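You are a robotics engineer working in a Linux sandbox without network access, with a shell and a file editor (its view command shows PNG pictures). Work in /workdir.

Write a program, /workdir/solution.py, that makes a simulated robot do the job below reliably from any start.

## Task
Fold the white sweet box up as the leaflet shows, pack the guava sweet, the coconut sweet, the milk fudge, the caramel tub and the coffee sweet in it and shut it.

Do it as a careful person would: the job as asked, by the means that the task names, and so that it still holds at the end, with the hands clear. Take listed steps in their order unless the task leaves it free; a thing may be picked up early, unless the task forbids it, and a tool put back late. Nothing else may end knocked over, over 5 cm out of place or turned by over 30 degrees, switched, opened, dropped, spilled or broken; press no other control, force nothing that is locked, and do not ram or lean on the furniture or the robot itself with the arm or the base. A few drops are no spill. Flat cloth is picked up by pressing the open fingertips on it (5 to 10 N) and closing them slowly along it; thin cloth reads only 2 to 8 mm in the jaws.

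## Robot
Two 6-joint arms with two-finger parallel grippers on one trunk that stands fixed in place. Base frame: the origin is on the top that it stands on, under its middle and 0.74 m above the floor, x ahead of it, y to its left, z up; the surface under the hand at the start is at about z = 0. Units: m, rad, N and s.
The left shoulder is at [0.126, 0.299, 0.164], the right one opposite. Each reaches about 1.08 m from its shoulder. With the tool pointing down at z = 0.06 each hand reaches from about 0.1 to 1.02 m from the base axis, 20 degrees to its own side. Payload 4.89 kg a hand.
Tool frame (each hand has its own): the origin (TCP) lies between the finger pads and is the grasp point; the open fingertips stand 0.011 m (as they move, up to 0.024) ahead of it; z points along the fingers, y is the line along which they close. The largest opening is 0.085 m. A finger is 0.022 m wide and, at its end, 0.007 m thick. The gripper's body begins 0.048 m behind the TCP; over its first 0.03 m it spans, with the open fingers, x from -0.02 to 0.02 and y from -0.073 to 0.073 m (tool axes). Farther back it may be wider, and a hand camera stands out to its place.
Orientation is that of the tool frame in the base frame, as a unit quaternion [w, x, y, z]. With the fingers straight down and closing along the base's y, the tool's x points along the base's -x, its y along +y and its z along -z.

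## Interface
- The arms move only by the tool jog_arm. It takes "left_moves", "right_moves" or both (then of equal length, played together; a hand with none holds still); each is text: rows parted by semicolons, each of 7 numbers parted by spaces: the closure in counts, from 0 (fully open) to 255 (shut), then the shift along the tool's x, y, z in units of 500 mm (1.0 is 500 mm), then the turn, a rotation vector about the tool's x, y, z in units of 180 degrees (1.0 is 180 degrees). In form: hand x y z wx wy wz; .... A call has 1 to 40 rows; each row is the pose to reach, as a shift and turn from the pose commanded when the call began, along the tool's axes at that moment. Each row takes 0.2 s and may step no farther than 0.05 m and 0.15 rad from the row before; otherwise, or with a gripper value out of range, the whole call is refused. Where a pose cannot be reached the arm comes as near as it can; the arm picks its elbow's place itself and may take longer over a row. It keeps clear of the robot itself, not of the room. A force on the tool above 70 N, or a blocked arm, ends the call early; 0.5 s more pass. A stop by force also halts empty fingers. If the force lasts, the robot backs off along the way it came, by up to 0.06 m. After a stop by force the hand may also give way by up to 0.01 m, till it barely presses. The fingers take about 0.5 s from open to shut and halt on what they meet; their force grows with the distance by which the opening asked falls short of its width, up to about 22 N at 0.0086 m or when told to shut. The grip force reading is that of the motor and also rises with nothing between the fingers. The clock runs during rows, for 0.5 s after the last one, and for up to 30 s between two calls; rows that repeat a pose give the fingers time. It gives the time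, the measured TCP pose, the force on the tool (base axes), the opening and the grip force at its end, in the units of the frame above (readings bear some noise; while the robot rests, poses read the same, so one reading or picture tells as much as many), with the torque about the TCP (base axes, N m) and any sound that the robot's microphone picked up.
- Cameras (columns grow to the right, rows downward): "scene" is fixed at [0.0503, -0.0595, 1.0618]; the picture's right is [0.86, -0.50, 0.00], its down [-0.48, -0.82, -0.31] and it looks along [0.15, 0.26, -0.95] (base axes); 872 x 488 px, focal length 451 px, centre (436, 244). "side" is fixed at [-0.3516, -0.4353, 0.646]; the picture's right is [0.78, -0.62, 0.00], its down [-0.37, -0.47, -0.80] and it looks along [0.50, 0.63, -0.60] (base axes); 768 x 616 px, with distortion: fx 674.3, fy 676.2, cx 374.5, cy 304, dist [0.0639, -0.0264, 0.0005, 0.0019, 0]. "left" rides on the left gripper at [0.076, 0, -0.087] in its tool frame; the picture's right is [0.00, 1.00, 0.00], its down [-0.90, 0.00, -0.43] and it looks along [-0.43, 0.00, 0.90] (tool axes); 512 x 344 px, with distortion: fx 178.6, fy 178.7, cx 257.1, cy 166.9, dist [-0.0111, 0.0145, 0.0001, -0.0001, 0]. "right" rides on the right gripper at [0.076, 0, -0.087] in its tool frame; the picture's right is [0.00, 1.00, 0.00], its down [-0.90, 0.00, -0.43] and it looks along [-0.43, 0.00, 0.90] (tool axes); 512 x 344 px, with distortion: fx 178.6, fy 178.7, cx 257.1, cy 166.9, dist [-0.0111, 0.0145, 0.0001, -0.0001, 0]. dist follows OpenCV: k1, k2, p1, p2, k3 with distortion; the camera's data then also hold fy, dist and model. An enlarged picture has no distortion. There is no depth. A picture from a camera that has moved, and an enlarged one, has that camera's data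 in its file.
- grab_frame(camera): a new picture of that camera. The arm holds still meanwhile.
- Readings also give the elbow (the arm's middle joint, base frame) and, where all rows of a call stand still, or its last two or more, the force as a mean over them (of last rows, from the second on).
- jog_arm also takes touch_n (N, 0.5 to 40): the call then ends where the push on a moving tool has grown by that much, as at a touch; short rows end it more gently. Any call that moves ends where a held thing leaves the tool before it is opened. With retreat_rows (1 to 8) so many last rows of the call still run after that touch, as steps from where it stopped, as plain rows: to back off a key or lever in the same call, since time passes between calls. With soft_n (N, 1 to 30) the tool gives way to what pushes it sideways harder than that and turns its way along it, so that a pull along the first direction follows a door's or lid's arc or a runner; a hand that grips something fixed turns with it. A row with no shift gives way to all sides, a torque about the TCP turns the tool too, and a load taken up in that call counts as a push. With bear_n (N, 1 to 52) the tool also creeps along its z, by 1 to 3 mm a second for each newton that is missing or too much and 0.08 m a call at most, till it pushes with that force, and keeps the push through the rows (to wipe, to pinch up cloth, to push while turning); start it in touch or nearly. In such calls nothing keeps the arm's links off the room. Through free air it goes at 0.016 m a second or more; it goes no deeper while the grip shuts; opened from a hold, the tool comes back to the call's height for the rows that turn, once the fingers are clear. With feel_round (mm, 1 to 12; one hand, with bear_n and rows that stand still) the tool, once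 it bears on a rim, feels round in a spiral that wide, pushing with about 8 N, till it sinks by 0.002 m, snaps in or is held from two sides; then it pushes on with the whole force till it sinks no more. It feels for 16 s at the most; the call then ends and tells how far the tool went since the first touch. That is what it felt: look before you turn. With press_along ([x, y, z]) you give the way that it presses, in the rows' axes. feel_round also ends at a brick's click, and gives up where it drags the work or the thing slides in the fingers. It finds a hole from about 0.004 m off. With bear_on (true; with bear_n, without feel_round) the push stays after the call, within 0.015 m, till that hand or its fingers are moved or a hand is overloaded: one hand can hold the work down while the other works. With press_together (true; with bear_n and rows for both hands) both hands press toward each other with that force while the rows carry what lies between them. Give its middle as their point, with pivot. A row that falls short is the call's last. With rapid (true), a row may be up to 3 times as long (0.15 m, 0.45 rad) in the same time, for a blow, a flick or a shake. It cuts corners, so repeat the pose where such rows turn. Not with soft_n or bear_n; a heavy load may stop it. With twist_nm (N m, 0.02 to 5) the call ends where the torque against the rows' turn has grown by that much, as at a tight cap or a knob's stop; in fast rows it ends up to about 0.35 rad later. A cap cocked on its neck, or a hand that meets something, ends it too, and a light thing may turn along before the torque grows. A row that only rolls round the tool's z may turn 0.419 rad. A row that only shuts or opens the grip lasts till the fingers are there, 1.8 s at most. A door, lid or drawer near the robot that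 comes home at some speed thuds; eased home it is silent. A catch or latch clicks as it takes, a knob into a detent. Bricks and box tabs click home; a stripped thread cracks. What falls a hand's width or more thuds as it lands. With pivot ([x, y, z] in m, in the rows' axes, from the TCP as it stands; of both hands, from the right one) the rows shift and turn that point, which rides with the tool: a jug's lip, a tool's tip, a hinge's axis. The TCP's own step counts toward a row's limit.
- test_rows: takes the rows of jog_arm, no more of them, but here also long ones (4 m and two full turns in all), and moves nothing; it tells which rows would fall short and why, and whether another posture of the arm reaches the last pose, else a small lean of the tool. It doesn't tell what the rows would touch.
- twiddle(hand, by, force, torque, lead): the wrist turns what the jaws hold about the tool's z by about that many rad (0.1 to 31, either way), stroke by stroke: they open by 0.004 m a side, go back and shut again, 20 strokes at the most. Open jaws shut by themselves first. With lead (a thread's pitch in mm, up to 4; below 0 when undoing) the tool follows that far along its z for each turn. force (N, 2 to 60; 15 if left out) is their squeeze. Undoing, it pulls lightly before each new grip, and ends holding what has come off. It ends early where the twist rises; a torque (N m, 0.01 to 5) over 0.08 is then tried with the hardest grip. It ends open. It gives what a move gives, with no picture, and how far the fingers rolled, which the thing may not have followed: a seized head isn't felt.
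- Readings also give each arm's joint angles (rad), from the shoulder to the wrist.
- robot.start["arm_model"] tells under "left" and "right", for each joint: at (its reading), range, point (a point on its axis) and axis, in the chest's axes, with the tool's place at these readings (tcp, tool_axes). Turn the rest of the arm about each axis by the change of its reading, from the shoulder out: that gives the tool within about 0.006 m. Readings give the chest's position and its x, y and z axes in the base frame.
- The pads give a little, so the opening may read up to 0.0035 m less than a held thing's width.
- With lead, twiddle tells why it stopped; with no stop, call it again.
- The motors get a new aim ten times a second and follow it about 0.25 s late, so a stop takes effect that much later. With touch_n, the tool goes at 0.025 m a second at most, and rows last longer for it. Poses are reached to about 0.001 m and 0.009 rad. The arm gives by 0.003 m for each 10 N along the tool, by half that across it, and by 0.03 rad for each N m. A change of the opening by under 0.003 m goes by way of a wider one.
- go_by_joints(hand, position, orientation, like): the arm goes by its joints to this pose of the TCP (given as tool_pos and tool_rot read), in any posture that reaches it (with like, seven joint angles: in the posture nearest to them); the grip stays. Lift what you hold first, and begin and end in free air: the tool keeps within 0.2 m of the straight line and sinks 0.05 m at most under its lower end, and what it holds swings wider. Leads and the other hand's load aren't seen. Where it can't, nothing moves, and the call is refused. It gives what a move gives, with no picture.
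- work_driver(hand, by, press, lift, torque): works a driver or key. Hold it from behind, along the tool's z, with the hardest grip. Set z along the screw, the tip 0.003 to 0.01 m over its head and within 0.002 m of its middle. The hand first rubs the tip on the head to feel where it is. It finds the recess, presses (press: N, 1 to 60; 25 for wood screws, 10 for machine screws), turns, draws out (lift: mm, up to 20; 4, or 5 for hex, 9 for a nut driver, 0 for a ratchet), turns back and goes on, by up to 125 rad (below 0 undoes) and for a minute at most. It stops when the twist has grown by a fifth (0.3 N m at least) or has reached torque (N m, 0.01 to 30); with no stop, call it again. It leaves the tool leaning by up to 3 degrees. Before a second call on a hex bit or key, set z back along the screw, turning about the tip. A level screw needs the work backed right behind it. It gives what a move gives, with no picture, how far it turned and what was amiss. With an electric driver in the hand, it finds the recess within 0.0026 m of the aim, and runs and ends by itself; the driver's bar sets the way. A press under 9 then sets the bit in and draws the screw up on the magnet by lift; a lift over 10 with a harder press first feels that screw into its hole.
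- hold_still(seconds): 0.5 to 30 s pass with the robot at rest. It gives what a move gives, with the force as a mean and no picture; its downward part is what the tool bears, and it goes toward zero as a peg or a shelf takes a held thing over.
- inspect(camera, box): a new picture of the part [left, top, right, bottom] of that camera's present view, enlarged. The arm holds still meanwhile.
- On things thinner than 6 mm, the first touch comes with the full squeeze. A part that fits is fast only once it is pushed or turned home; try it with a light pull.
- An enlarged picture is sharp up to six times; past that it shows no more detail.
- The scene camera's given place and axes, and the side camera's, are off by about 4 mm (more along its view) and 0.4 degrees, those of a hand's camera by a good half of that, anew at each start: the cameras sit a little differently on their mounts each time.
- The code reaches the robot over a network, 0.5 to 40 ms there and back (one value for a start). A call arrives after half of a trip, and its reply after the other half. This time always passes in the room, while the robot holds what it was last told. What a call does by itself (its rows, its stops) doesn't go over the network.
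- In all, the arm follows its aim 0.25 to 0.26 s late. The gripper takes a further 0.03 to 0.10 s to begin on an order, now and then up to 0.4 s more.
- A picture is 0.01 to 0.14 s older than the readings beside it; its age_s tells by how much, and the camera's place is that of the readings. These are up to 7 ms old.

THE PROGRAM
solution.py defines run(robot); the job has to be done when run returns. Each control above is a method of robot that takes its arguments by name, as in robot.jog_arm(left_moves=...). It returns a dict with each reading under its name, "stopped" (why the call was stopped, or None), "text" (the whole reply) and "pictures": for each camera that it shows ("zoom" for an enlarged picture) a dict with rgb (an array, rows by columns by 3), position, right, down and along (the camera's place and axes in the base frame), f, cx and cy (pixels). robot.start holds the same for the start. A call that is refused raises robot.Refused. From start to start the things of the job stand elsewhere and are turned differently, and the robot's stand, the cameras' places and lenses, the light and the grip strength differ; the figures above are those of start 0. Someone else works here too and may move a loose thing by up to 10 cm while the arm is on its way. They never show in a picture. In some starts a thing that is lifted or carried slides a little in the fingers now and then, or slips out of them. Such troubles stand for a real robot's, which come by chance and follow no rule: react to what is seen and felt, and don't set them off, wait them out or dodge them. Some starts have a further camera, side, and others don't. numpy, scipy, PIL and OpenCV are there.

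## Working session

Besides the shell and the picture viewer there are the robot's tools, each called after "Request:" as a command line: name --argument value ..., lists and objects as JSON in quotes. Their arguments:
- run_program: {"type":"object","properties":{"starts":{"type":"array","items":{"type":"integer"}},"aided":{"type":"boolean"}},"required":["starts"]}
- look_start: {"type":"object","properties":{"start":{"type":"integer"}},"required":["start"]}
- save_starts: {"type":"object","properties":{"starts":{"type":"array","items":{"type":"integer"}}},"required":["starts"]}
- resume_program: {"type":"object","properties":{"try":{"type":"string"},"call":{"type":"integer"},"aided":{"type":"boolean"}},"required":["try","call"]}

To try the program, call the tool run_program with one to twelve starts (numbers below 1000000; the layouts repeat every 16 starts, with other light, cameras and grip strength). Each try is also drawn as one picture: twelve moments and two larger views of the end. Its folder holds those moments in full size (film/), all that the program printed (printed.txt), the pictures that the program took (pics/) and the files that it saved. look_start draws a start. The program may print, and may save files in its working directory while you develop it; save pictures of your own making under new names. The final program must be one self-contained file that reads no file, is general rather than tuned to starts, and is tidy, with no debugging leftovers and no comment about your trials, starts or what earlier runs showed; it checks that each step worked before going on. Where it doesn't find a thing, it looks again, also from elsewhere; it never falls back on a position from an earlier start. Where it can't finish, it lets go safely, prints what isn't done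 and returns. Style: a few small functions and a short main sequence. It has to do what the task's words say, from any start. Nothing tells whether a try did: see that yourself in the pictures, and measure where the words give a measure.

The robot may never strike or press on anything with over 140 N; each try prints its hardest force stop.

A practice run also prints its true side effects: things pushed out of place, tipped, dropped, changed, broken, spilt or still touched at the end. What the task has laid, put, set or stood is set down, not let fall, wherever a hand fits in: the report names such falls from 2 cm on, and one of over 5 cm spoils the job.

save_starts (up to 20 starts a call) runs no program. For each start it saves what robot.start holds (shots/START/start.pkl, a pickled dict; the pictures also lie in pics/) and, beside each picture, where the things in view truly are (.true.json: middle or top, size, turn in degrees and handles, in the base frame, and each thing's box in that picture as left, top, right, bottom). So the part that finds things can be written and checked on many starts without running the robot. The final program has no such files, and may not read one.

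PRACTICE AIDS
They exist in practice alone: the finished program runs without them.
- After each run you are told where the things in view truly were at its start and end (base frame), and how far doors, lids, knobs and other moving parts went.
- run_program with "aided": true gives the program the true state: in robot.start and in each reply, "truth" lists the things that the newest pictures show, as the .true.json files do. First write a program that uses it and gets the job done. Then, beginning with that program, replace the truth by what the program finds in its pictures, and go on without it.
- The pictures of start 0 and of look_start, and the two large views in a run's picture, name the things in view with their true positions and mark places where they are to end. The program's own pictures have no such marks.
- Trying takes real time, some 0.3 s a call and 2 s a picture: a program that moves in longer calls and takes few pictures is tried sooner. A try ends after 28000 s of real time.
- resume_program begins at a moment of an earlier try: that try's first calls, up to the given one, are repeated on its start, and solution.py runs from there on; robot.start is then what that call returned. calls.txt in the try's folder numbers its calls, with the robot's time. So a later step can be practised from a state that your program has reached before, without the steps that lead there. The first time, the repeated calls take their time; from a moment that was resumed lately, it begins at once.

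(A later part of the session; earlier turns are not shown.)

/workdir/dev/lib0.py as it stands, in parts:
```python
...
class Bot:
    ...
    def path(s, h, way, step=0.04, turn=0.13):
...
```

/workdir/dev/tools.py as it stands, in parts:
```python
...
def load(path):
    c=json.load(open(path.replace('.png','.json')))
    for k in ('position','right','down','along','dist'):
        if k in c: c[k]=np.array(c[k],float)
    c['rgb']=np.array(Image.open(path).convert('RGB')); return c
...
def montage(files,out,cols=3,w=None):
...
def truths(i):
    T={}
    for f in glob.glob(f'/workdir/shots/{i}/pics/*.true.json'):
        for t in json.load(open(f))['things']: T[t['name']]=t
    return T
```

View /workdir/pics/leaf.png

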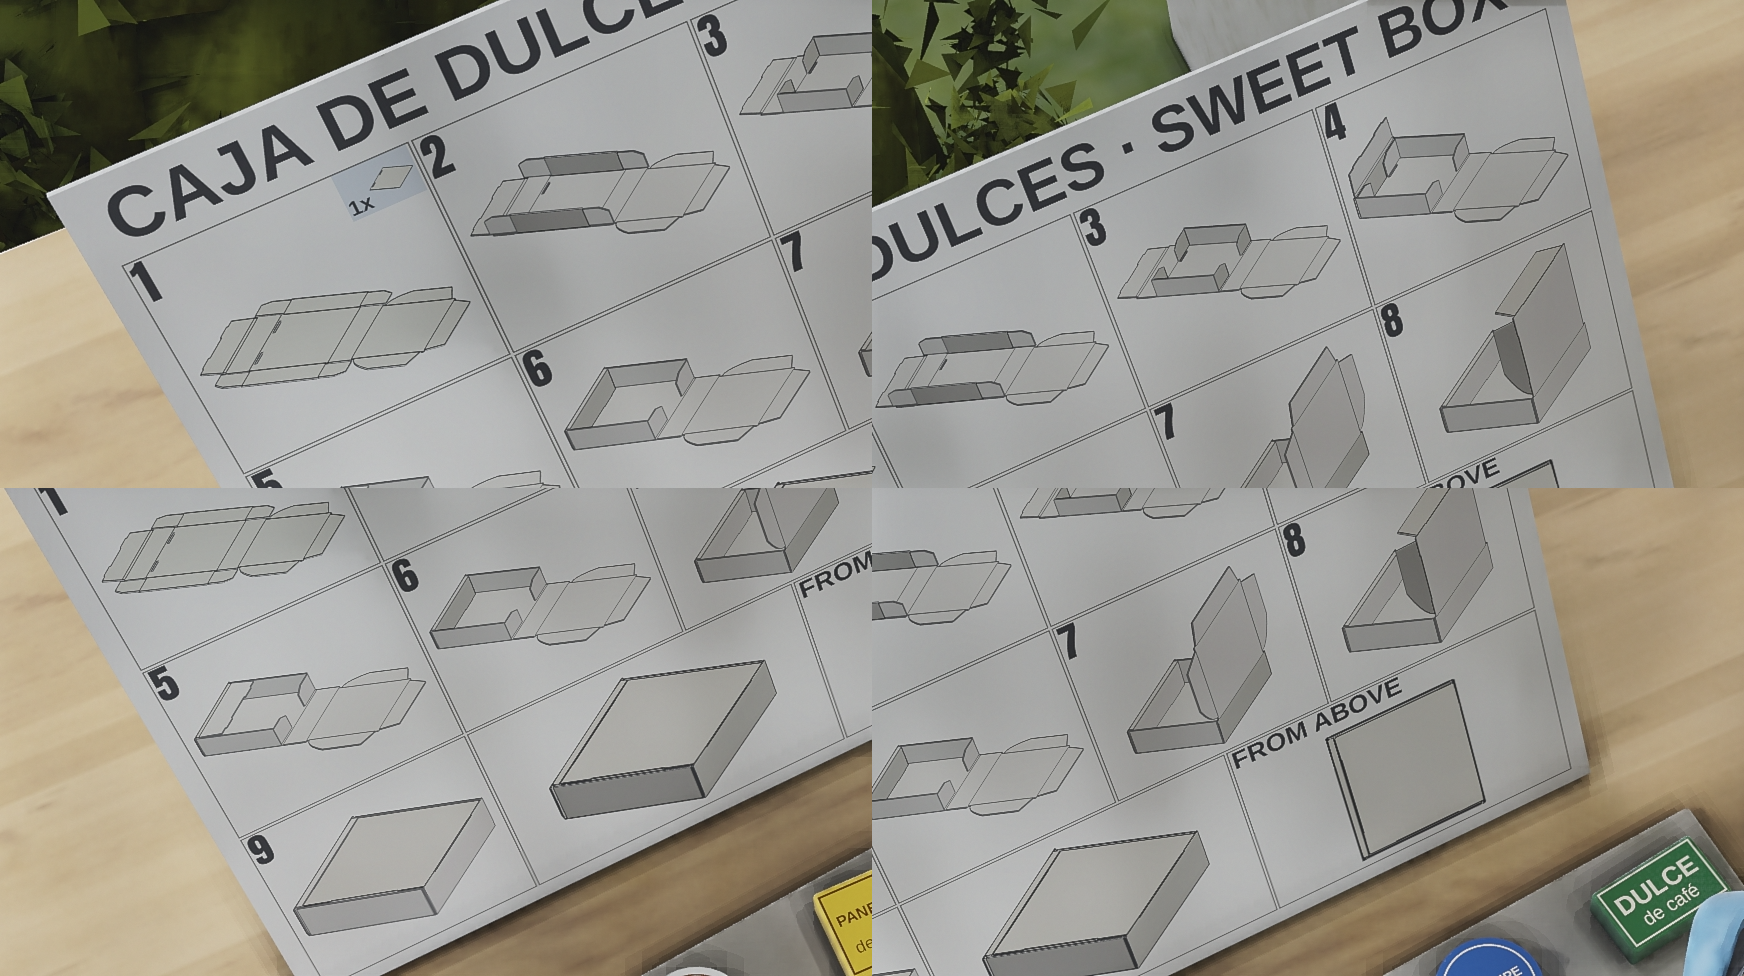

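```bash
cd /workdir; for d in 024 025 026 027 028; do ls -d runs/$d*; wc -l runs/$d*/log.txt; done; grep -l "rolled" runs/*/log.txt; cat $(grep -l "rolled" runs/*/log.txt | tail -1) | sed -E 's/ +/ /g; s/\[ /[/g' | cut -c1-210
```

```text
runs/024_start12
60 runs/024_start12/log.txt
runs/025_start12
20 runs/025_start12/log.txt
runs/026_start12
19 runs/026_start12/log.txt
runs/027_start12
56 runs/027_start12/log.txt
runs/028_start12
59 runs/028_start12/log.txt
runs/025_start12/log.txt
runs/026_start12/log.txt
runs/027_start12/log.txt
runs/028_start12/log.txt
[13.1] hold r: p=[0.1259 0.148 0.029 ] F=[2.6 -3.8 11.4] w=0.0 gf=28.3 || BOX [85, 178, 2] -179 t0
[15.1] drag r: p=[0.0577 0.1675 0.0289] F=[4.7 -2.1 10. ] w=0.0 gf=28.8 || BOX [36, 194, 2] -178 t0
[18.6] hold r: p=[0.0772 0.1664 0.0285] F=[1. -9.3 25.5] w=0.0 gf=28.8 || BOX [36, 194, 2] -178 t0
[25.7] down l: p=[-0.116 0.2104 0.023 ] F=[0.6 -0.3 0.5] w=0.0 gf=31.5 || BOX [36, 194, 2] -178 t0
[28.4] edge l: p=[-0.1088 0.2106 0.0232] F=[-10.3 1. -0.2] w=0.0 gf=31.7 || BOX [37, 195, 2] -178 t0
edge at 0.4 cmd -3.7 f 10.3 z -2.7
[30.8] first l: p=[-0.1001 0.2122 0.0486] F=[-10.7 2.2 -0.2] w=0.0 gf=31.1 || BOX [37, 196, 2] -178 t0; rs=31
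[32.3] again l: p=[-0.1126 0.2115 0.0286] F=[-14.1 2.5 1.8] w=0.0 gf=30.7 || BOX [38, 196, 2] -178 t0; rs=9
[34.5] second l: p=[-0.0845 0.2129 0.0631] F=[-14.5 5.3 16.6] w=0.0 gf=31.1 || BOX [41, 196, 1] -179 t0; rs=59
[37.2] over l: p=[-0.024 0.2133 0.0382] F=[-10.3 6.8 25.9] w=0.0 gf=28.3 || BOX [41, 196, 1] -179 t0; rs=161; rfe=-79; rbe=-79
[49.7] set l: p=[-0.0775 0.2121 0.1003] F=[0.7 0.2 -0.3] w=0.0 gf=31.2 || BOX [41, 196, 2] -179 t0; rs=96; rfe=-45; rbe=-45
[56.1] pinch l: p=[-0.0619 0.1688 0.0483] F=[0. 0.7 0.6] w=0.0028 gf=34.0 || BOX [35, 196, 2] -178 t0; rs=82; rbe=-45; rfe=-45
[57.0] carried l: p=[-0.0684 0.171 0.0484] F=[0.2 0.4 1.8] w=0.0028 gf=34.1 || BOX [30, 196, 2] -180 t0; rs=82; rbe=-45; rfe=-45
[59.2] left it l: p=[-0.0827 0.1706 0.1067] F=[0.5 -0.2 0.2] w=0.044 gf=0.1 || BOX [30, 195, 2] -180 t0; rs=82; rbe=-45; rfe=-45
[63.6] hold l: p=[-0.0138 0.2037 0.0283] F=[-5.9 6.9 27.3] w=0.0 gf=28.9 || BOX [31, 194, 2] -180 t0; rs=82; rfe=-45; rbe=-45
[67.1] down r: p=[0.1824 0.1472 0.0241] F=[-0.4 -1.1 1.9] w=0.0 gf=31.7 || BOX [31, 194, 2] -180 t0; rs=82; rfe=-45; rbe=-45
[68.6] edge r: p=[0.1751 0.1474 0.0241] F=[9.3 -2. 3.9] w=0.0 gf=31.3 || BOX [31, 194, 2] -180 t0; rs=82; rfe=-45; rbe=-45
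edge at 1.5 cmd -2 f 9.3 z -0.8999999999999999
[71.0] first r: p=[0.1674 0.1466 0.0484] F=[9. -1. 0.2] w=0.0 gf=31.5 || BOX [30, 194, 2] 180 t0; rs=82; ls=29; rfe=-45; rbe=-45
[72.5] again r: p=[0.1798 0.1469 0.0265] F=[11.8 0.1 2.3] w=0.0 gf=31.3 || BOX [30, 193, 2] 180 t0; rs=82; ls=8; rfe=-45; rbe=-45
[74.7] second r: p=[0.1521 0.1463 0.063 ] F=[10.9 -7.8 12.6] w=0.0 gf=31.5 || BOX [29, 193, 1] 179 t0; rs=82; ls=62; rfe=-45; rbe=-45
[77.5] over r: p=[0.0886 0.1482 0.0382] F=[3.9 -1.5 20.5] w=0.0 gf=31.5 || BOX [29, 193, 1] 179 t0; lbe=-77; rs=82; ls=161; rfe=-45; rbe=-45; lfe=-77
[81.6] over r: p=[0.0887 0.1468 0.0381] F=[5.5 -6. 22.1] w=0.0 gf=31.8 || BOX [29, 193, 1] 179 t0; lbe=-78; rs=82; ls=161; rfe=-45; rbe=-45; lfe=-78
[83.6] set r: p=[0.141 0.1465 0.0997] F=[0.3 -0.1 0.3] w=0.0 gf=31.1 || BOX [30, 193, 2] 179 t0; rs=82; ls=90; lbe=-40; rfe=-45; rbe=-45
[88.8] s2 r: p=[0.1223 0.1024 0.0283] F=[0.4 -1.2 0.1] w=0.0597 gf=0.0 || BOX [30, 193, 2] 179 t0; lbe=97; rs=82; ls=91; rfe=-45; rbe=-45
[90.4] swept r: p=[0.1226 0.1385 0.0296] F=[-0.7 -0.7 0.5] w=0.0517 gf=0.2 || BOX [30, 193, 2] 179 t0; lbe=149; rs=82; ls=86; rfe=-45; rbe=-45; lfe=-40
[92.5] pinched r: p=[0.121 0.1388 0.0322] F=[-5.6 1.9 0.8] w=0.0086 gf=15.0 || BOX [32, 193, 2] 180 t0; lbe=172; rs=82; ls=89; rfe=-45; rbe=-45; lfe=-40
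[95.1] ear r: p=[0.1139 0.1252 0.0953] F=[0.6 -0.6 -0.3] w=0.0521 gf=0.0 || BOX [31, 193, 2] 180 t0; rs=82; lbe=94; ls=87; rfe=-45; rbe=-45
[101.3] pinch r: p=[0.1392 0.2292 0.0465] F=[-0.9 -0.7 2.5] w=0.0026 gf=33.7 || BOX [32, 193, 4] 179 t1; ls=70; lfe=-30; lbe=93; rs=82; rfe=-45; bw=1
[106.0] s2 l: p=[-0.0609 0.1057 0.0284] F=[0.4 -1.6 0.4] w=0.0599 gf=0.1 || BOX [32, 194, 4] 179 t1; rbe=102; ls=70; lfe=-29; rs=92; bw=1; lbe=93
[107.6] swept l: p=[-0.061 0.1389 0.0299] F=[0. 0.1 0.2] w=0.0519 gf=0.2 || BOX [32, 194, 4] 179 t1; rbe=146; ls=70; rs=88; lfe=-28; bw=1; lbe=93; rfe=-45
[110.0] pinched l: p=[-0.0588 0.1396 0.0331] F=[2.5 0.8 0.1] w=0.008 gf=19.2 || BOX [31, 194, 4] 179 t1; rbe=172; ls=70; rs=89; lfe=-29; bw=2; lbe=93; rfe=-45
[112.6] ear l: p=[-0.0501 0.1286 0.0947] F=[0. 0.1 -0.9] w=0.0516 gf=0.0 || BOX [32, 193, 3] 179 t1; ls=70; rbe=94; lfe=-27; rs=77; lbe=93; bw=1
[114.0] carried r: p=[0.1383 0.1894 0.046 ] F=[0.1 -0.6 0.6] w=0.0031 gf=33.6 || BOX [31, 153, 4] 179 t1; ls=70; lfe=-29; rs=78; rbe=92; lbe=93; rfe=-45; bw=1
[118.8] s2 l: p=[-0.0615 0.2385 0.031 ] F=[-0.4 0.3 0. ] w=0.0598 gf=0.1 || BOX [31, 152, 4] 180 t1; rfe=110; ls=70; lfe=-30; rs=92; lbe=93; rbe=92
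[120.4] swept l: p=[-0.0606 0.2029 0.0311] F=[-0.6 0.8 -0.1] w=0.0525 gf=0.3 || BOX [31, 152, 4] 180 t1; rfe=149; ls=70; rs=88; lfe=-29; lbe=93; rbe=92
[122.7] pinched l: p=[-0.0596 0.2033 0.034 ] F=[3.3 -0.2 -0.7] w=0.0083 gf=3.8 || BOX [29, 153, 4] 179 t1; rfe=172; ls=70; rs=89; lfe=-29; lbe=93; rbe=92
[125.2] ear l: p=[-0.0522 0.2157 0.0982] F=[-0.6 -0.1 0.6] w=0.0524 gf=0.1 || BOX [30, 153, 4] 179 t1; ls=70; rfe=93; lfe=-29; rs=78; lbe=93; rbe=92
[131.7] carried r: p=[0.0676 0.1114 0.0489] F=[0. -0.6 0.4] w=0.0029 gf=33.5 || BOX [30, 205, 4] 90 t1; ls=87; lfe=-31; lbe=93; rfe=92
[133.5] left it r: p=[0.0688 0.0987 0.11 ] F=[0.4 -0.1 0.4] w=0.0443 gf=0.0 || BOX [30, 205, 2] 90 t0; ls=87; lfe=-31; lbe=93; rfe=92; bw=-1
 SHORT right 0.0043 
[138.6] hold l: p=[-0.0482 0.2142 0.0236] F=[-7.4 3. 28. ] w=0.0 gf=31.5 || BOX [31, 205, 1] 90 t0; rbe=92; lbe=93; rs=79; lfe=-31; ls=87; l=-1
[142.9] s2 r: p=[0.1234 0.1153 0.031 ] F=[0.8 -0.3 0.3] w=0.06 gf=0.3 || BOX [31, 205, 1] 90 t0; lfe=96; rbe=92; lbe=93; ls=89; rs=79
[144.4] swept r: p=[0.0882 0.1141 0.0324] F=[0.1 0.7 0.1] w=0.0522 gf=0.1 || BOX [31, 205, 1] 90 t0; lfe=146; ls=87; rbe=92; lbe=93; rs=79; l=-1
[147.1] pinched r: p=[0.0892 0.1148 0.0356] F=[-0.4 2. -0.5] w=0.0084 gf=1.8 || BOX [31, 204, 1] 90 t0; lfe=172; ls=88; rbe=92; lbe=93; rs=79; l=-1
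[149.6] ear r: p=[0.1008 0.1244 0.0985] F=[-0.1 0.2 0.1] w=0.0525 gf=0.0 || BOX [32, 205, 1] 90 t0; rbe=92; lbe=93; lfe=94; ls=89; rs=79; l=-1
edge at 0.9 cmd -2.0 f 7.4 z -0.3
[159.0] rolled r: p=[0.2222 0.2046 0.0302] F=[6. -1.7 0.7] w=0.0001 gf=30.9 || BOX [31, 204, 1] 90 t0; iw=2; wt=2; rbe=92; lbe=93; fw=2; rs=79; lfe=94
[160.8] up16 r: p=[0.2149 0.2045 0.0579] F=[8.1 -2. 1.4] w=0.0001 gf=31.5 || BOX [31, 204, 1] 90 t0; iw=11; rbe=92; wt=11; lbe=93; fw=10; rs=79; lfe=94; rfe=92
[162.7] up30 r: p=[0.1955 0.2043 0.0834] F=[5.3 -0.2 1.5] w=0.0001 gf=30.9 || BOX [31, 204, 1] 90 t0; iw=14; rbe=92; wt=29; lbe=93; fw=17; rs=79; rfe=92; lfe=94
[164.7] up48 r: p=[0.1714 0.2042 0.1033] F=[3.3 0.9 0.7] w=0.0001 gf=31.4 || BOX [31, 204, 1] 90 t0; iw=13; rbe=92; wt=34; lbe=93; fw=34; rfe=92; lfe=94; rs=79
[166.6] up66 r: p=[0.1415 0.2037 0.1157] F=[2.1 0.5 1.7] w=0.0001 gf=30.8 || BOX [31, 204, 1] 90 t0; iw=10; rbe=92; wt=32; lbe=93; fw=57; rfe=92; lfe=94; rs=79
[169.2] up r: p=[0.0941 0.1927 0.1008] F=[0. -0.4 3. ] w=0.0001 gf=31.4 || BOX [31, 204, 1] 90 t0; iw=11; wt=46; rbe=92; lbe=93; fw=87; lfe=94; rfe=93; rs=79
[171.6] open r: p=[0.1143 0.1926 0.0956] F=[0.6 1.2 3.3] w=0.0485 gf=0.9 || BOX [31, 204, 1] 90 t0; iw=9; wt=43; rbe=92; fw=91; lbe=93; lfe=96; rfe=96; rs=80
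[172.7] at-33 r: p=[0.1093 0.1927 0.0874] F=[0. -0.3 4.3] w=0.0485 gf=1.0 || BOX [31, 204, 1] 90 t0; iw=12; wt=52; rbe=92; fw=91; lbe=93; lfe=96; rfe=98; rs=82
[174.1] at-36.5 r: p=[0.1049 0.1935 0.075 ] F=[0.5 -0.7 3.7] w=0.0485 gf=0.0 || BOX [31, 204, 1] 90 t0; wt=72; iw=12; fw=91; rbe=92; lfe=96; lbe=93; rfe=98; rs=86
[175.2] at-35.6 r: p=[0.1016 0.1937 0.0651] F=[0.1 -2. 2.8] w=0.0426 gf=0.9 || BOX [31, 204, 1] 90 t0; wt=91; iw=11; fw=91; rbe=92; lfe=94; lbe=93; rfe=94; rs=90
[176.3] at-30.5 r: p=[0.1031 0.1941 0.0564] F=[-0.4 -0.8 4.3] w=0.0358 gf=0.6 || BOX [31, 204, 1] 90 t0; wt=98; iw=26; fw=88; rbe=92; lfe=90; lbe=93; rfe=90; ls=90
[177.6] at-22.3 r: p=[0.1048 0.1943 0.05 ] F=[-0.2 0.4 1. ] w=0.0267 gf=3.0 STOP row 3 (right hand): the held thing left the tool; the comman || BOX [32, 204, 2] 90 t0; wt=97; iw=46; fw=88; rbe=92; lfe=90; lbe=
```

```bash
cd /workdir; python3 - <<'E'
import sys; sys.path.insert(0,'dev')
from tools import *
for i in range(16):
    T=truths(i); S=pickle.load(open(f'shots/{i}/start.pkl','rb'))
    b=T['white sweet box']
    print(i,'box',np.round(b['centre'][:2],3),round(b['yaw']),'cams',list(S['pictures']),'head' if any('head' in k for k in S) else '', 'L',np.round(S['left_tool_pos'],2),'R',np.round(S['right_tool_pos'],2))
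    print('    ',{n[:12]:(np.round(t['centre'][:2],3).tolist(),round(t.get('yaw',0))) for n,t in T.items() if not n.startswith('white sweet box') and n not in ('guava sweet','coffee sweet','coconut sweet','milk fudge','caramel tub')})
print(list(S))
E
```

```text
0 box [0.09  0.171] 170 cams ['scene', 'right', 'left', 'side']  L [0.49 0.5  0.26] R [ 0.47 -0.01  0.29]
     {'sweet box le': ([0.523, 0.116], -101), 'yellow face ': ([0.356, 0.613], 0), 'sweets board': ([0.301, 0.037], 87)}
1 box [0.097 0.189] 177 cams ['scene', 'right', 'left', 'side']  L [0.38 0.57 0.32] R [0.47 0.01 0.25]
     {'sweet box le': ([0.509, 0.083], -88), 'yellow face ': ([0.356, 0.613], 0), 'sweets board': ([0.307, 0.118], -93)}
2 box [0.011 0.196] 162 cams ['scene', 'right', 'left', 'side']  L [0.4  0.55 0.34] R [0.38 0.06 0.26]
     {'sweet box le': ([0.437, 0.12], -93), 'sweets board': ([0.254, 0.166], -88), 'yellow face ': ([0.306, 0.663], 0)}
3 box [0.107 0.16 ] 172 cams ['scene', 'right', 'left', 'side']  L [0.49 0.56 0.27] R [0.47 0.06 0.26]
     {'sweet box le': ([0.529, 0.156], -90), 'yellow face ': ([0.356, 0.613], 0), 'sweets board': ([0.327, 0.123], -91)}
4 box [0.02  0.185] 177 cams ['scene', 'right', 'left', 'side']  L [0.36 0.49 0.3 ] R [0.39 0.04 0.32]
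     {'sweet box le': ([0.472, 0.198], -91), 'yellow face ': ([0.306, 0.663], 0), 'sweets board': ([0.265, 0.167], -93)}
5 box [0.061 0.247] 170 cams ['scene', 'right', 'left', 'side']  L [0.42 0.49 0.27] R [0.47 0.01 0.32]
     {'sweet box le': ([0.452, 0.111], -91), 'yellow face ': ([0.306, 0.663], 0), 'sweets board': ([0.275, 0.164], -92)}
6 box [0.011 0.201] 162 cams ['scene', 'right', 'left', 'side']  L [0.4  0.53 0.31] R [0.39 0.03 0.23]
     {'sweet box le': ([0.455, 0.163], -103), 'sweets board': ([0.252, 0.169], -90), 'yellow face ': ([0.306, 0.663], 0), 'red sock': ([0.294, -0.299], 0)}
7 box [0.014 0.187] -178 cams ['scene', 'right', 'left', 'side']  L [0.44 0.5  0.25] R [0.47 0.01 0.23]
     {'sweet box le': ([0.471, 0.202], -79), 'yellow face ': ([0.306, 0.663], 0), 'sweets board': ([0.254, 0.172], -93), 'red sock': ([0.294, -0.299], 0)}
8 box [0.059 0.153] 176 cams ['scene', 'right', 'left', 'side']  L [0.42 0.65 0.31] R [0.39 0.02 0.33]
     {'yellow face ': ([0.306, 0.663], 0), 'sweet box le': ([0.465, 0.215], -82), 'sweets board': ([0.254, 0.173], -90)}
9 box [ 0.047 -0.157] 180 cams ['scene', 'right', 'left', 'side']  L [ 0.38 -0.07  0.32] R [ 0.44 -0.68  0.33]
     {'sweet box le': ([0.44, -0.148], -89), 'sweets board': ([0.275, -0.136], -92), 'red sock': ([0.294, -0.599], 0)}
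10 box [0.114 0.175] 179 cams ['scene', 'right', 'left', 'side']  L [0.52 0.57 0.24] R [0.38 0.06 0.29]
     {'sweet box le': ([0.511, 0.136], -93), 'yellow face ': ([0.356, 0.663], 0), 'sweets board': ([0.315, 0.17], -90)}
11 box [0.046 0.199] 163 cams ['scene', 'right', 'left', 'side']  L [0.41 0.49 0.29] R [0.39 0.04 0.24]
     {'sweet box le': ([0.442, 0.116], -84), 'sweets board': ([0.263, 0.176], -93), 'yellow face ': ([0.306, 0.663], 0), 'red sock': ([0.295, -0.303], 0)}
12 box [0.085 0.176] -179 cams ['scene', 'right', 'left', 'side']  L [0.45 0.48 0.25] R [0.47 0.01 0.32]
     {'sweet box le': ([0.513, 0.045], -73), 'yellow face ': ([0.356, 0.613], 0), 'sweets board': ([0.298, 0.117], -90)}
13 box [0.032 0.201] 156 cams ['scene', 'right', 'left', 'side']  L [0.16 0.8  0.29] R [0.38 0.06 0.29]
     {'sweet box le': ([0.444, 0.213], -87), 'yellow face ': ([0.306, 0.663], 0), 'sweets board': ([0.255, 0.288], 86)}
14 box [ 0.026 -0.148] -179 cams ['scene', 'right', 'left', 'side']  L [ 0.47 -0.09  0.28] R [ 0.43 -0.5   0.28]
     {'sweet box le': ([0.44, -0.107], -88), 'red sock': ([0.295, -0.599], 0), 'sweets board': ([0.26, -0.136], -85)}
15 box [0.07  0.223] -160 cams ['scene', 'right', 'left', 'side'] head L [0.43 0.47 0.26] R [0.47 0.06 0.28]
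     {'sweet box le': ([0.517, 0.21], -85), 'yellow face ': ([0.356, 0.663], 0), 'sweets board': ([0.322, 0.168], -90)}
['stopped', 'text', 'time', 'left_tool_pos', 'left_tool_rot', 'left_contact_force', 'left_torque', 'left_grip_width', 'left_gripper_force', 'left_joint angles', 'left_elbow', 'right_tool_pos', 'right_tool_rot', 'right_contact_force', 'right_torque', 'right_grip_width', 'right_gripper_force', 'right_joint angles', 'right_elbow', 'chest position', 'chest axes', 'head pan, tilt', 'pictures', 'arm_model']
```

```bash
cd /workdir; python3 - <<'E'
import sys; sys.path.insert(0,'dev')
from tools import *
montage([f'shots/{i}/pics/000_{c}.png' for i in (9,14) for c in ('scene','side','left')],'pics/m914.png',3,620)
montage([f'shots/{i}/pics/000_scene.png' for i in range(16)],'pics/mscene.png',4,480)
E
```

```text
(no output)
```

View /workdir/pics/m914.png

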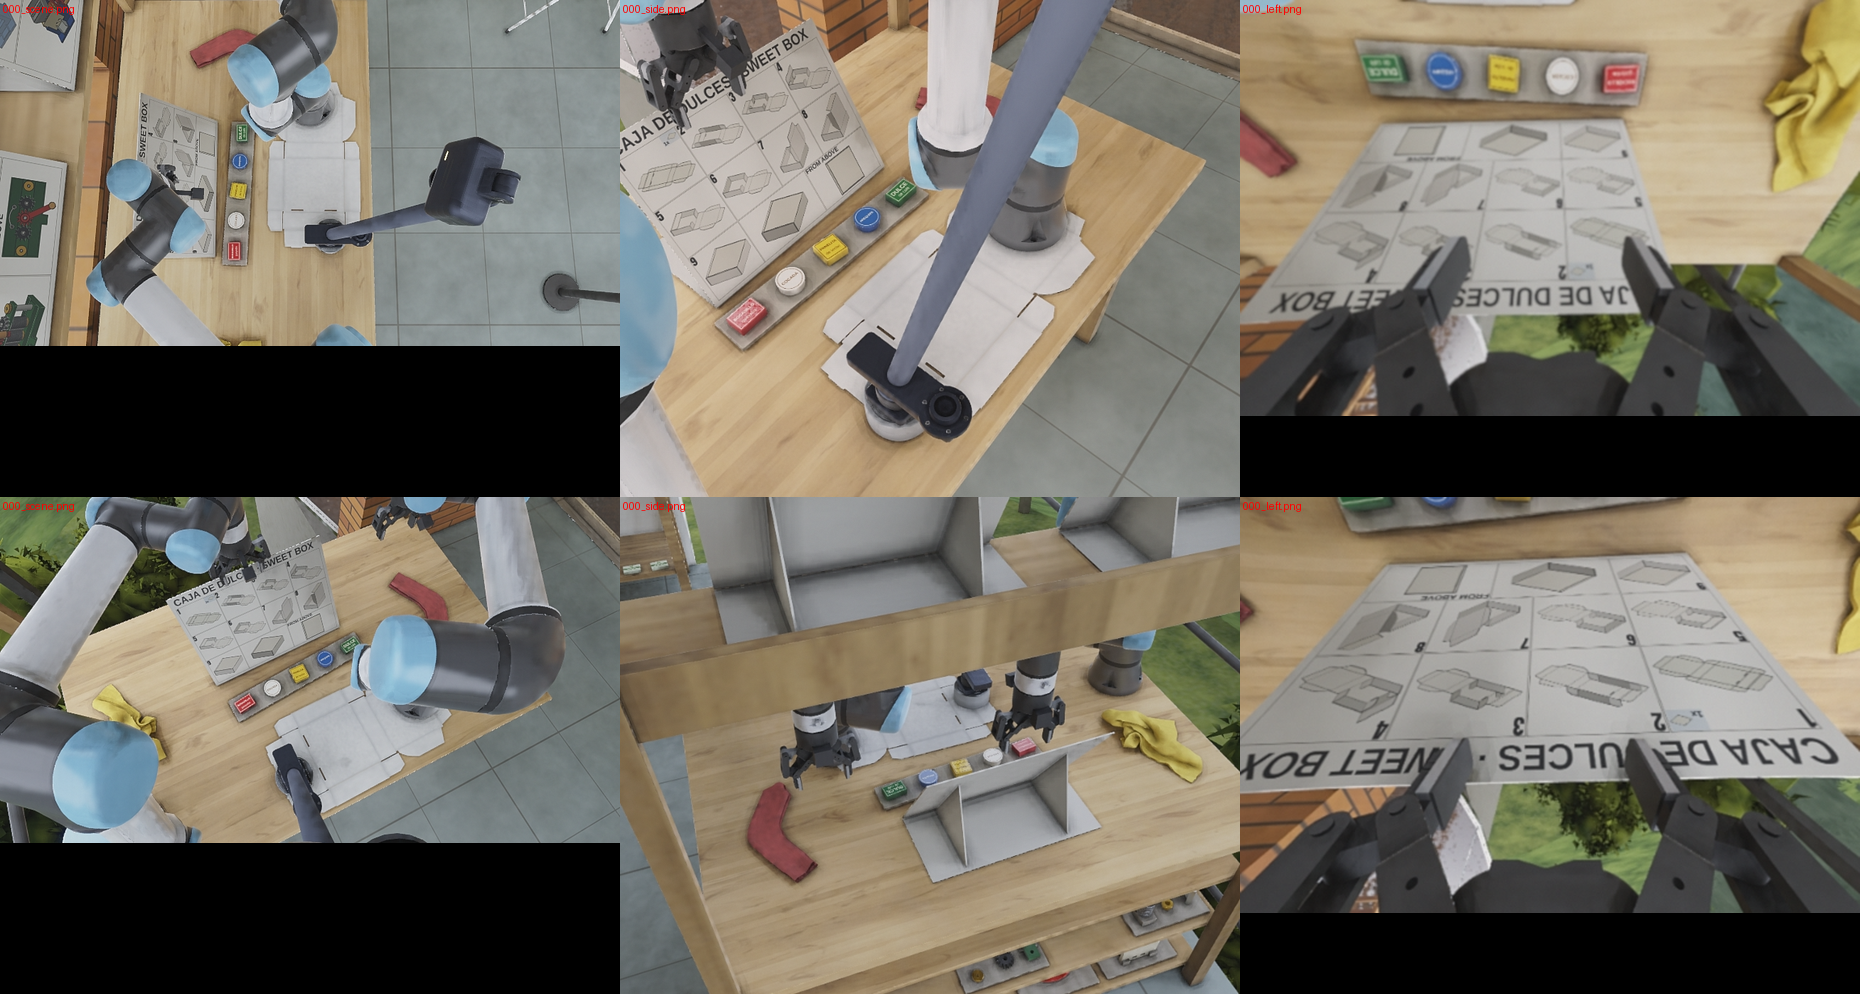

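View /workdir/pics/mscene.png

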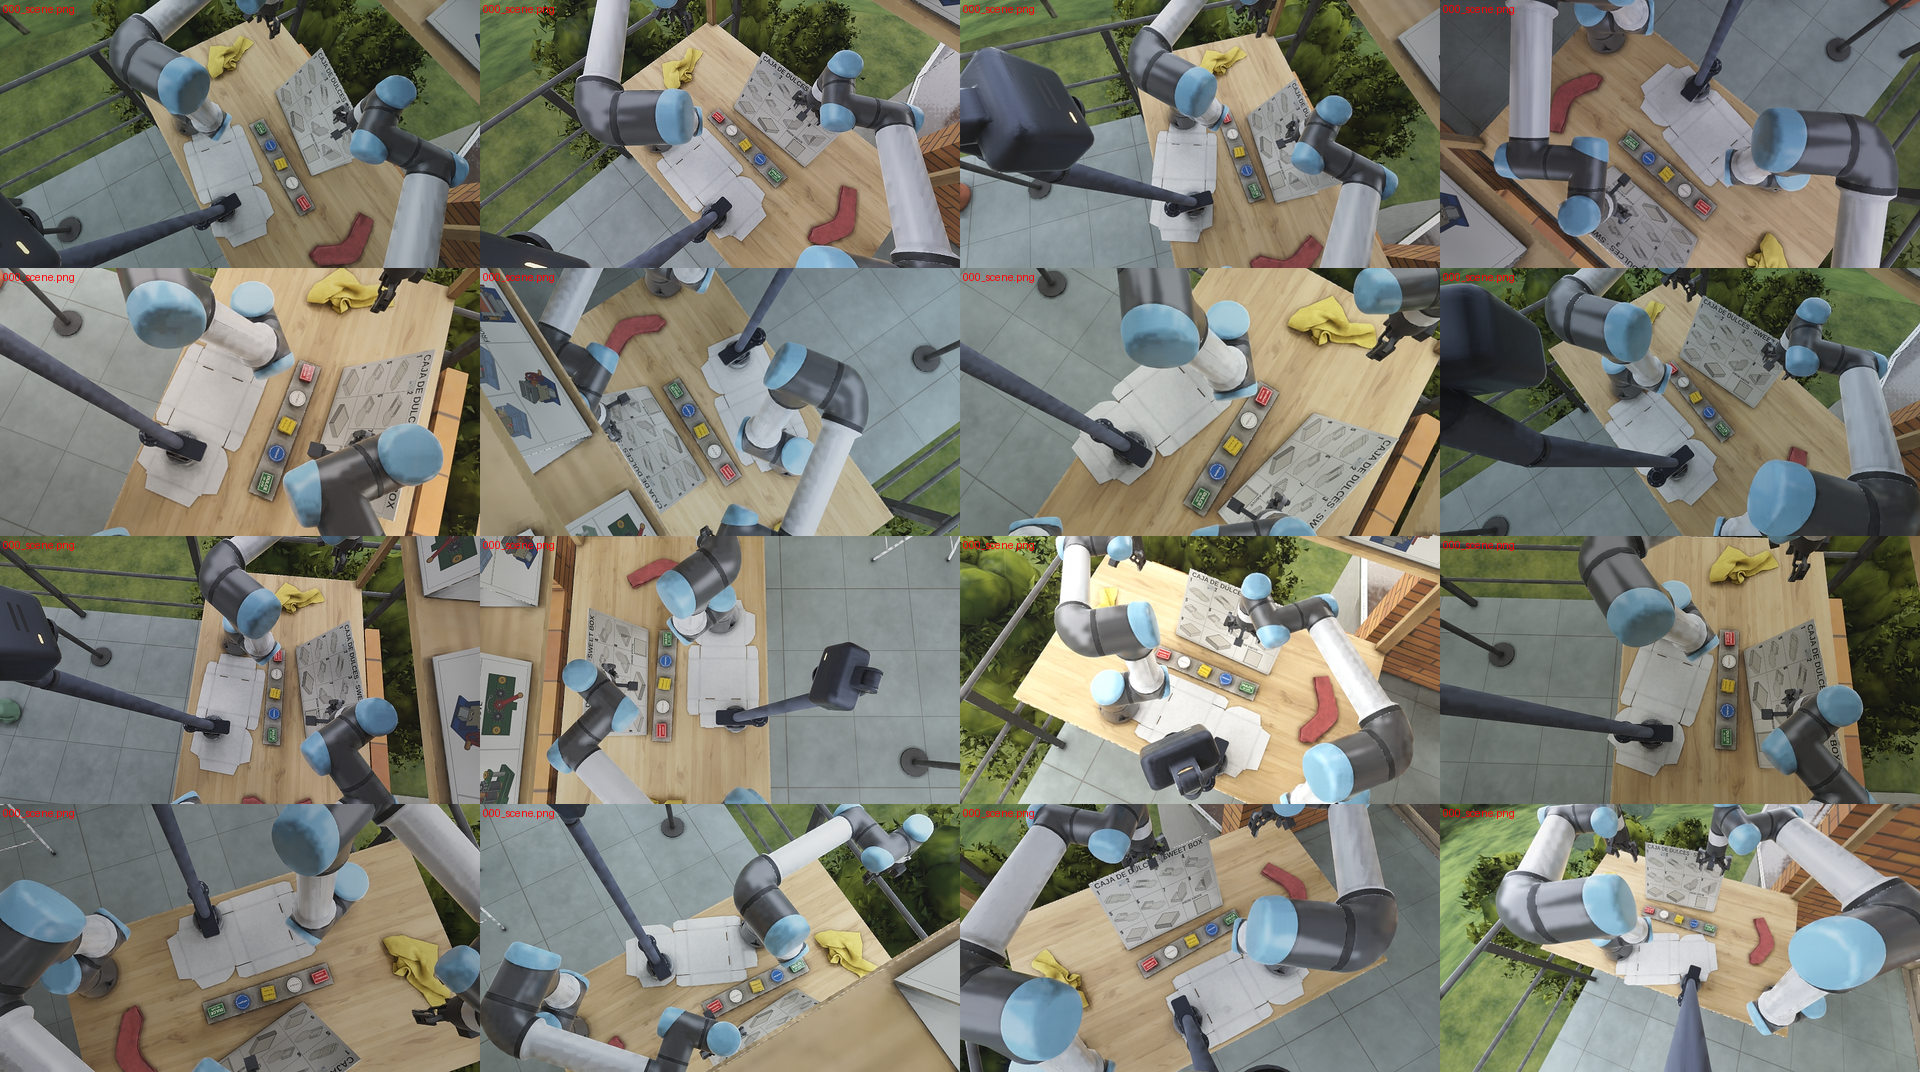

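```bash
cd /workdir; cat runs/*/states.txt | python3 -c "
import sys,json,collections
c=collections.Counter(json.loads(l)['stopped'] for l in sys.stdin); [print(v,k) for k,v in c.items()]"; for r in 029 030 041; do cat runs/$r*/log.txt | sed -E 's/ +/ /g; s/\[ /[/g' | sed -E "s/(rbe|lbe|rfe|lfe|rs|ls)=(88|89|90|91|92|93);? ?//g" | cut -c1-190 | tail -42; done
```

```text
restored /workdir/runs/028_start12/states.txt
[177.5] at-22.3 r: p=[0.1048 0.1933 0.0511] F=[-0.1 0.1 0.5] w=0.0269 gf=4.0 STOP row 4 (right hand): the held thing left the tool; the comman || BOX [32, 204, 2] 90 t0; wt=97; iw=45; fw=88;
 stopped in row 4 (right hand): the held thing left the tool; the commanded pose is now the measured one
[178.7] at-22.3 r: p=[0.1055 0.1929 0.0494] F=[-0.6 3. 4.6] w=0.0269 gf=2.4 || BOX [32, 204, 2] 90 t0; wt=97; iw=47; fw=88; 
 
[180.3] at-16 r: p=[0.1077 0.1935 0.0459] F=[-0.3 -2.5 7.5] w=0.0205 gf=7.4 || BOX [32, 204, 2] 90 t0; wt=97; iw=61; fw=89; 
 
[181.5] at-12.6 r: p=[0.1088 0.1935 0.046 ] F=[-4.7 0.5 7.7] w=0.0197 gf=22.3 || BOX [32, 204, 2] 90 t0; wt=95; iw=64; fw=89; 
 
[182.7] at-9 r: p=[0.1099 0.1936 0.046 ] F=[-5.2 0.9 12.4] w=0.0183 gf=39.7 || BOX [32, 204, 2] 90 t0; wt=90; iw=72; fw=89; 
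 
[183.8] at-7 r: p=[0.1104 0.1936 0.046 ] F=[-6.3 0.2 11.5] w=0.0177 gf=36.6 || BOX [33, 204, 2] 90 t0; wt=88; iw=75; fw=89; 
 
[186.2] open r: p=[0.1114 0.1923 0.0406] F=[-2.6 1.3 1.8] w=0.0308 gf=0.5 || BOX [32, 204, 2] 90 t0; wt=89; fw=88; iw=69; 
 
[187.6] up r: p=[0.1685 0.189 0.1448] F=[1.1 0.1 0.5] w=0.0302 gf=0.1 || BOX [33, 205, 2] 90 t0; iw=41; wt=55; fw=51; l=-2
restored /workdir/runs/028_start12/states.txt
[177.7] at-27 r: p=[0.1039 0.1929 0.0464] F=[-2.8 1. 4.3] w=0.0312 gf=1.5 || BOX [31, 204, 1] 90 t0; wt=97; iw=46; fw=88; 
 [-3.8 1. 27.5]
[179.1] at-27 r: p=[0.1041 0.1919 0.0374] F=[-1.8 0.4 3.2] w=0.0312 gf=0.9 || BOX [32, 204, 1] 90 t0; iw=53; wt=97; fw=88; 
 [-3.4 1.3 28. ]
[180.7] at-24 r: p=[0.1046 0.1924 0.0321] F=[-2.9 0.5 1.3] w=0.0272 gf=1.3 || BOX [32, 204, 1] 90 t0; iw=60; fw=89; wt=97; 
 [-2.3 0.5 28.1]
[181.9] bias0 r: p=[0.1104 0.1921 0.033 ] F=[19.7 -0.1 3.2] w=0.0091 gf=39.3 || BOX [30, 204, 1] 90 t0; iw=111; fw=90; wt=69; 
 [-7.8 1.5 28.5]
[183.2] open r: p=[0.1148 0.1911 0.0313] F=[0.5 -1. 0.6] w=0.0299 gf=0.0 || BOX [30, 204, 1] 90 t0; fw=90; iw=100; wt=78; 
 
 SHORT right 0.0054 
[184.6] up r: p=[0.1698 0.1892 0.1386] F=[-1.1 -0.1 -0.2] w=0.0299 gf=0.0 || BOX [30, 204, 1] 90 t0; wt=79; fw=90; iw=100; 
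[336.3] above r: p=[0.071 0.1877 0.1152] F=[-0.1 -0.6 -0.4] w=0.044 gf=38.4 || BOX [106, 195, 2] 90 t0; bw=37; wt=87; iw=92; fw=89; l=2
[338.1] down r: p=[0.0724 0.1908 0.0282] F=[0.3 -0.4 0. ] w=0.044 gf=38.6 || BOX [106, 195, 2] 90 t0; bw=37; iw=92; wt=87; fw=89; 
[339.8] up r: p=[0.074 0.1925 0.1184] F=[-0.8 0. 0.6] w=0.0509 gf=0.1 || BOX [106, 195, 2] 90 t0; bw=37; wt=87; iw=92; fw=89; l=2
[343.4] grip caramel tub r: p=[0.2995 0.0276 0.0326] F=[-0.7 0.7 0.2] w=0.0477 gf=38.3 || BOX [106, 195, 2] 90 t0; fw=89; wt=87; iw=92; lf=56; 
[346.5] above r: p=[0.0694 0.1402 0.115 ] F=[-0.9 -0.2 0.2] w=0.0477 gf=38.9 || BOX [106, 195, 2] 90 t0; bw=37; llw=89; wt=87; iw=92; fw=89
[348.3] down r: p=[0.0706 0.1419 0.0289] F=[0.5 0.6 2.6] w=0.0477 gf=38.8 || BOX [106, 195, 2] 90 t0; bw=37; iw=92; wt=87; fw=89; 
[350.0] up r: p=[0.0717 0.1418 0.1148] F=[0. 0.2 -0.3] w=0.0546 gf=0.0 || BOX [106, 195, 2] 90 t0; lbe=87; bw=37; wt=87; llw=89; iw=92; fw=89
[354.4] fence r: p=[0.2166 0.1938 0.0438] F=[0.2 0. -0.4] w=0.0001 gf=29.3 || BOX [106, 195, 2] 90 t0; wt=87; fw=89; iw=92; lf=56
[358.1] behind l: p=[-0.1091 0.195 0.1083] F=[-0.3 0.1 -0.5] w=0.0002 gf=31.4 || BOX [106, 195, 2] 90 t0; wt=87; fw=89; iw=92; l=2; lf=56; rlw=91; llw=89
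[361.9] s(90, 37) l: p=[0.0527 0.1947 0.1344] F=[-0.8 -0.2 1.6] w=0.0002 gf=31.1 || BOX [107, 194, 2] 90 t0; l=35; wt=87; fw=89; iw=92; lf=56; rlw=91; llw=89; bw=90
 R [0.5 0.4 1.6]
[363.1] s(90, 47) l: p=[0.0608 0.1949 0.1199] F=[-0.5 -0.5 1.5] w=0.0002 gf=30.8 || BOX [107, 194, 2] 90 t0; l=46; wt=87; fw=89; iw=92; rlw=91; llw=89; bw=90; lf=56
 R [0. -0.6 -0.2]
[364.4] s(90, 66) l: p=[0.0628 0.1955 0.0945] F=[-0.4 -0.3 2.6] w=0.0002 gf=31.1 || BOX [107, 194, 2] 90 t0; wt=87; fw=89; l=65; iw=92; lf=56; bw=90; rlw=91; 
 R [-0.1 -0.1 0.3]
[370.1] on lid r: p=[0.1582 0.1975 0.1238] F=[-0.8 -0.4 0.6] w=0.0578 gf=0.1 || BOX [107, 194, 2] 90 t0; lf=56; l=65; wt=87; bw=90; rlw=91; iw=92; llw=89
[372.1] back fence l: p=[-0.0042 0.195 0.0456] F=[0.7 0.6 0.3] w=0.0002 gf=31.7 || BOX [107, 194, 2] 90 t0; lf=56; bw=90; l=64; wt=87; iw=92; fw=89; rlw=91
[373.2] v(23, 60, 67) r: p=[0.1595 0.197 0.1191] F=[1.5 -0.7 0.3] w=0.0572 gf=0.8 || BOX [107, 194, 2] 90 t0; lf=61; bw=90; wt=87; l=66; iw=92; fw=89; rlw=91
 L [0.3 -0.1 0.4]
[374.6] v(22, 70, 60) r: p=[0.1654 0.1956 0.1155] F=[0.4 -0.5 0.3] w=0.0478 gf=0.0 || BOX [107, 194, 2] 90 t0; lf=63; bw=89; wt=87; l=71; iw=92; fw=89; 
 L [0.2 0. 0.3]
[375.9] v(21, 82, 51) r: p=[0.1699 0.1951 0.1131] F=[1.8 -0.3 0.9] w=0.0414 gf=0.3 || BOX [106, 194, 2] 90 t0; lf=71; bw=87; wt=87; l=74; iw=92; fw=89; 
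 L [-0.4 0.1 0.4]
[377.3] v(20, 93, 43) r: p=[0.1734 0.1944 0.1097] F=[2.2 0.6 1.4] w=0.0366 gf=0.8 || BOX [106, 194, 2] 90 t0; lf=81; bw=86; wt=87; iw=92; fw=89; l=76; 
 L [-1.9 -1. -0.5]
[378.6] v(19, 103, 36) r: p=[0.1751 0.1944 0.1056] F=[3.5 -1.5 -0.2] w=0.0327 gf=1.3 || BOX [106, 194, 2] 90 t0; lf=92; bw=86; wt=87; iw=92; fw=89; l=77; 
 L [-3.3 -0.3 -2.1]
[379.8] v(16, 103, 36) r: p=[0.1786 0.1949 0.0976] F=[2.6 0.7 1.3] w=0.0324 gf=1.2 || BOX [106, 194, 2] 90 t0; lf=90; bw=86; wt=87; iw=92; fw=89; l=79; 
 L [-2.3 0. -0.5]
[380.9] v(13, 103, 36) r: p=[0.1804 0.1949 0.0889] F=[2.8 -0.3 1.1] w=0.033 gf=1.4 || BOX [106, 194, 2] 90 t0; lf=92; bw=86; wt=87; iw=92; fw=89; l=82; 
 L [-2.1 -0.2 -0.8]
[382.1] v(11.5, 101, 37) r: p=[0.1816 0.1957 0.0854] F=[1.4 -0.8 -0.8] w=0.0325 gf=0.4 || BOX [106, 194, 2] 90 t0; lf=92; bw=86; wt=87; iw=92; fw=89; l=83
 L [-2.2 -1. 0.2]
[384.6] let flap go r: p=[0.1473 0.1947 0.0956] F=[-0.3 -0.1 0.2] w=0.0 gf=31.5 || BOX [107, 194, 2] 90 t0; bw=87; lf=91; l=85; wt=87; iw=92; fw=89; 
[385.6] press5 r: p=[0.1522 0.1951 0.0874] F=[0.1 -0.5 0.1] w=0.0 gf=31.1 || BOX [107, 194, 2] 90 t0; bw=87; wt=87; lf=90; l=88; iw=92; fw=89; 
[386.5] press2 r: p=[0.1528 0.1962 0.0804] F=[-0.4 -0.5 -0.9] w=0.0 gf=31.7 || BOX [107, 194, 2] 90 t0; bw=87; wt=87; lf=88; l=91; iw=92; fw=89; 
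[387.5] press0 r: p=[0.1528 0.1963 0.0768] F=[0.2 0.9 0.9] w=0.0 gf=29.0 || BOX [107, 194, 2] 90 t0; bw=87; wt=87; lf=87; iw=92; l=92; fw=89; 
[388.4] press-1 r: p=[0.1534 0.1952 0.0734] F=[0.3 -0.1 0.9] w=0.0 gf=31.0 || BOX [107, 194, 2] 90 t0; bw=88; wt=87; lf=86; iw=92; l=94; fw=89; 
[395.3] off l: p=[-0.1164 0.1957 0.1097] F=[1. 0.2 -0.3] w=0.0002 gf=31.7 || BOX [107, 194, 2] 90 t0; wt=87; lf=86; iw=92; l=94; fw=89; rlw=90; llw=88; 
[396.3] off r: p=[0.1543 0.1947 0.0935] F=[-0.4 -0.1 -0.4] w=0.0 gf=31.4 || BOX [107, 194, 2] 90 t0; wt=87; l=94; lf=86; iw=92; fw=89; rlw=90; llw=88; 
[397.2] off r: p=[0.1519 0.1948 0.1652] F=[-0.1 0.8 0.1] w=0.0 gf=32.0 || BOX [107, 194, 2] 90 t0; wt=87; l=94; lf=86; iw=92; fw=89; bw=88; rlw=90; llw=88
[412.8] later r: p=[0.152 0.195 0.1649] F=[0.1 -0.5 0.3] w=0.0 gf=32.1 || BOX [107, 194, 2] 90 t0; wt=87; l=94; lf=86; iw=92; fw=89; bw=88; rlw=90; llw=88Traceback (most recent call last):
  File "<string>", line 3, in <module>
    c=collections.Counter(json.loads(l)['stopped'] for l in sys.stdin); [print(v,k) for k,v in c.items()]
    self.update(iterable, **kwds)
    ~~~~~~~~~~~^^^^^^^^^^^^^^^^^^
    _count_elements(self, iterable)
    ~~~~~~~~~~~~~~~^^^^^^^^^^^^^^^^
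  File "<string>", line 3, in <genexpr>
    c=collections.Counter(json.loads(l)['stopped'] for l in sys.stdin); [print(v,k) for k,v in c.items()]
                          ~~~~~~~~~~^^^
    return _default_decoder.decode(s)
           ~~~~~~~~~~~~~~~~~~~~~~~^^^
    raise JSONDecodeError("Extra data", s, end)
json.decoder.JSONDecodeError: Extra data: line 1 column 450 (char 449)
```

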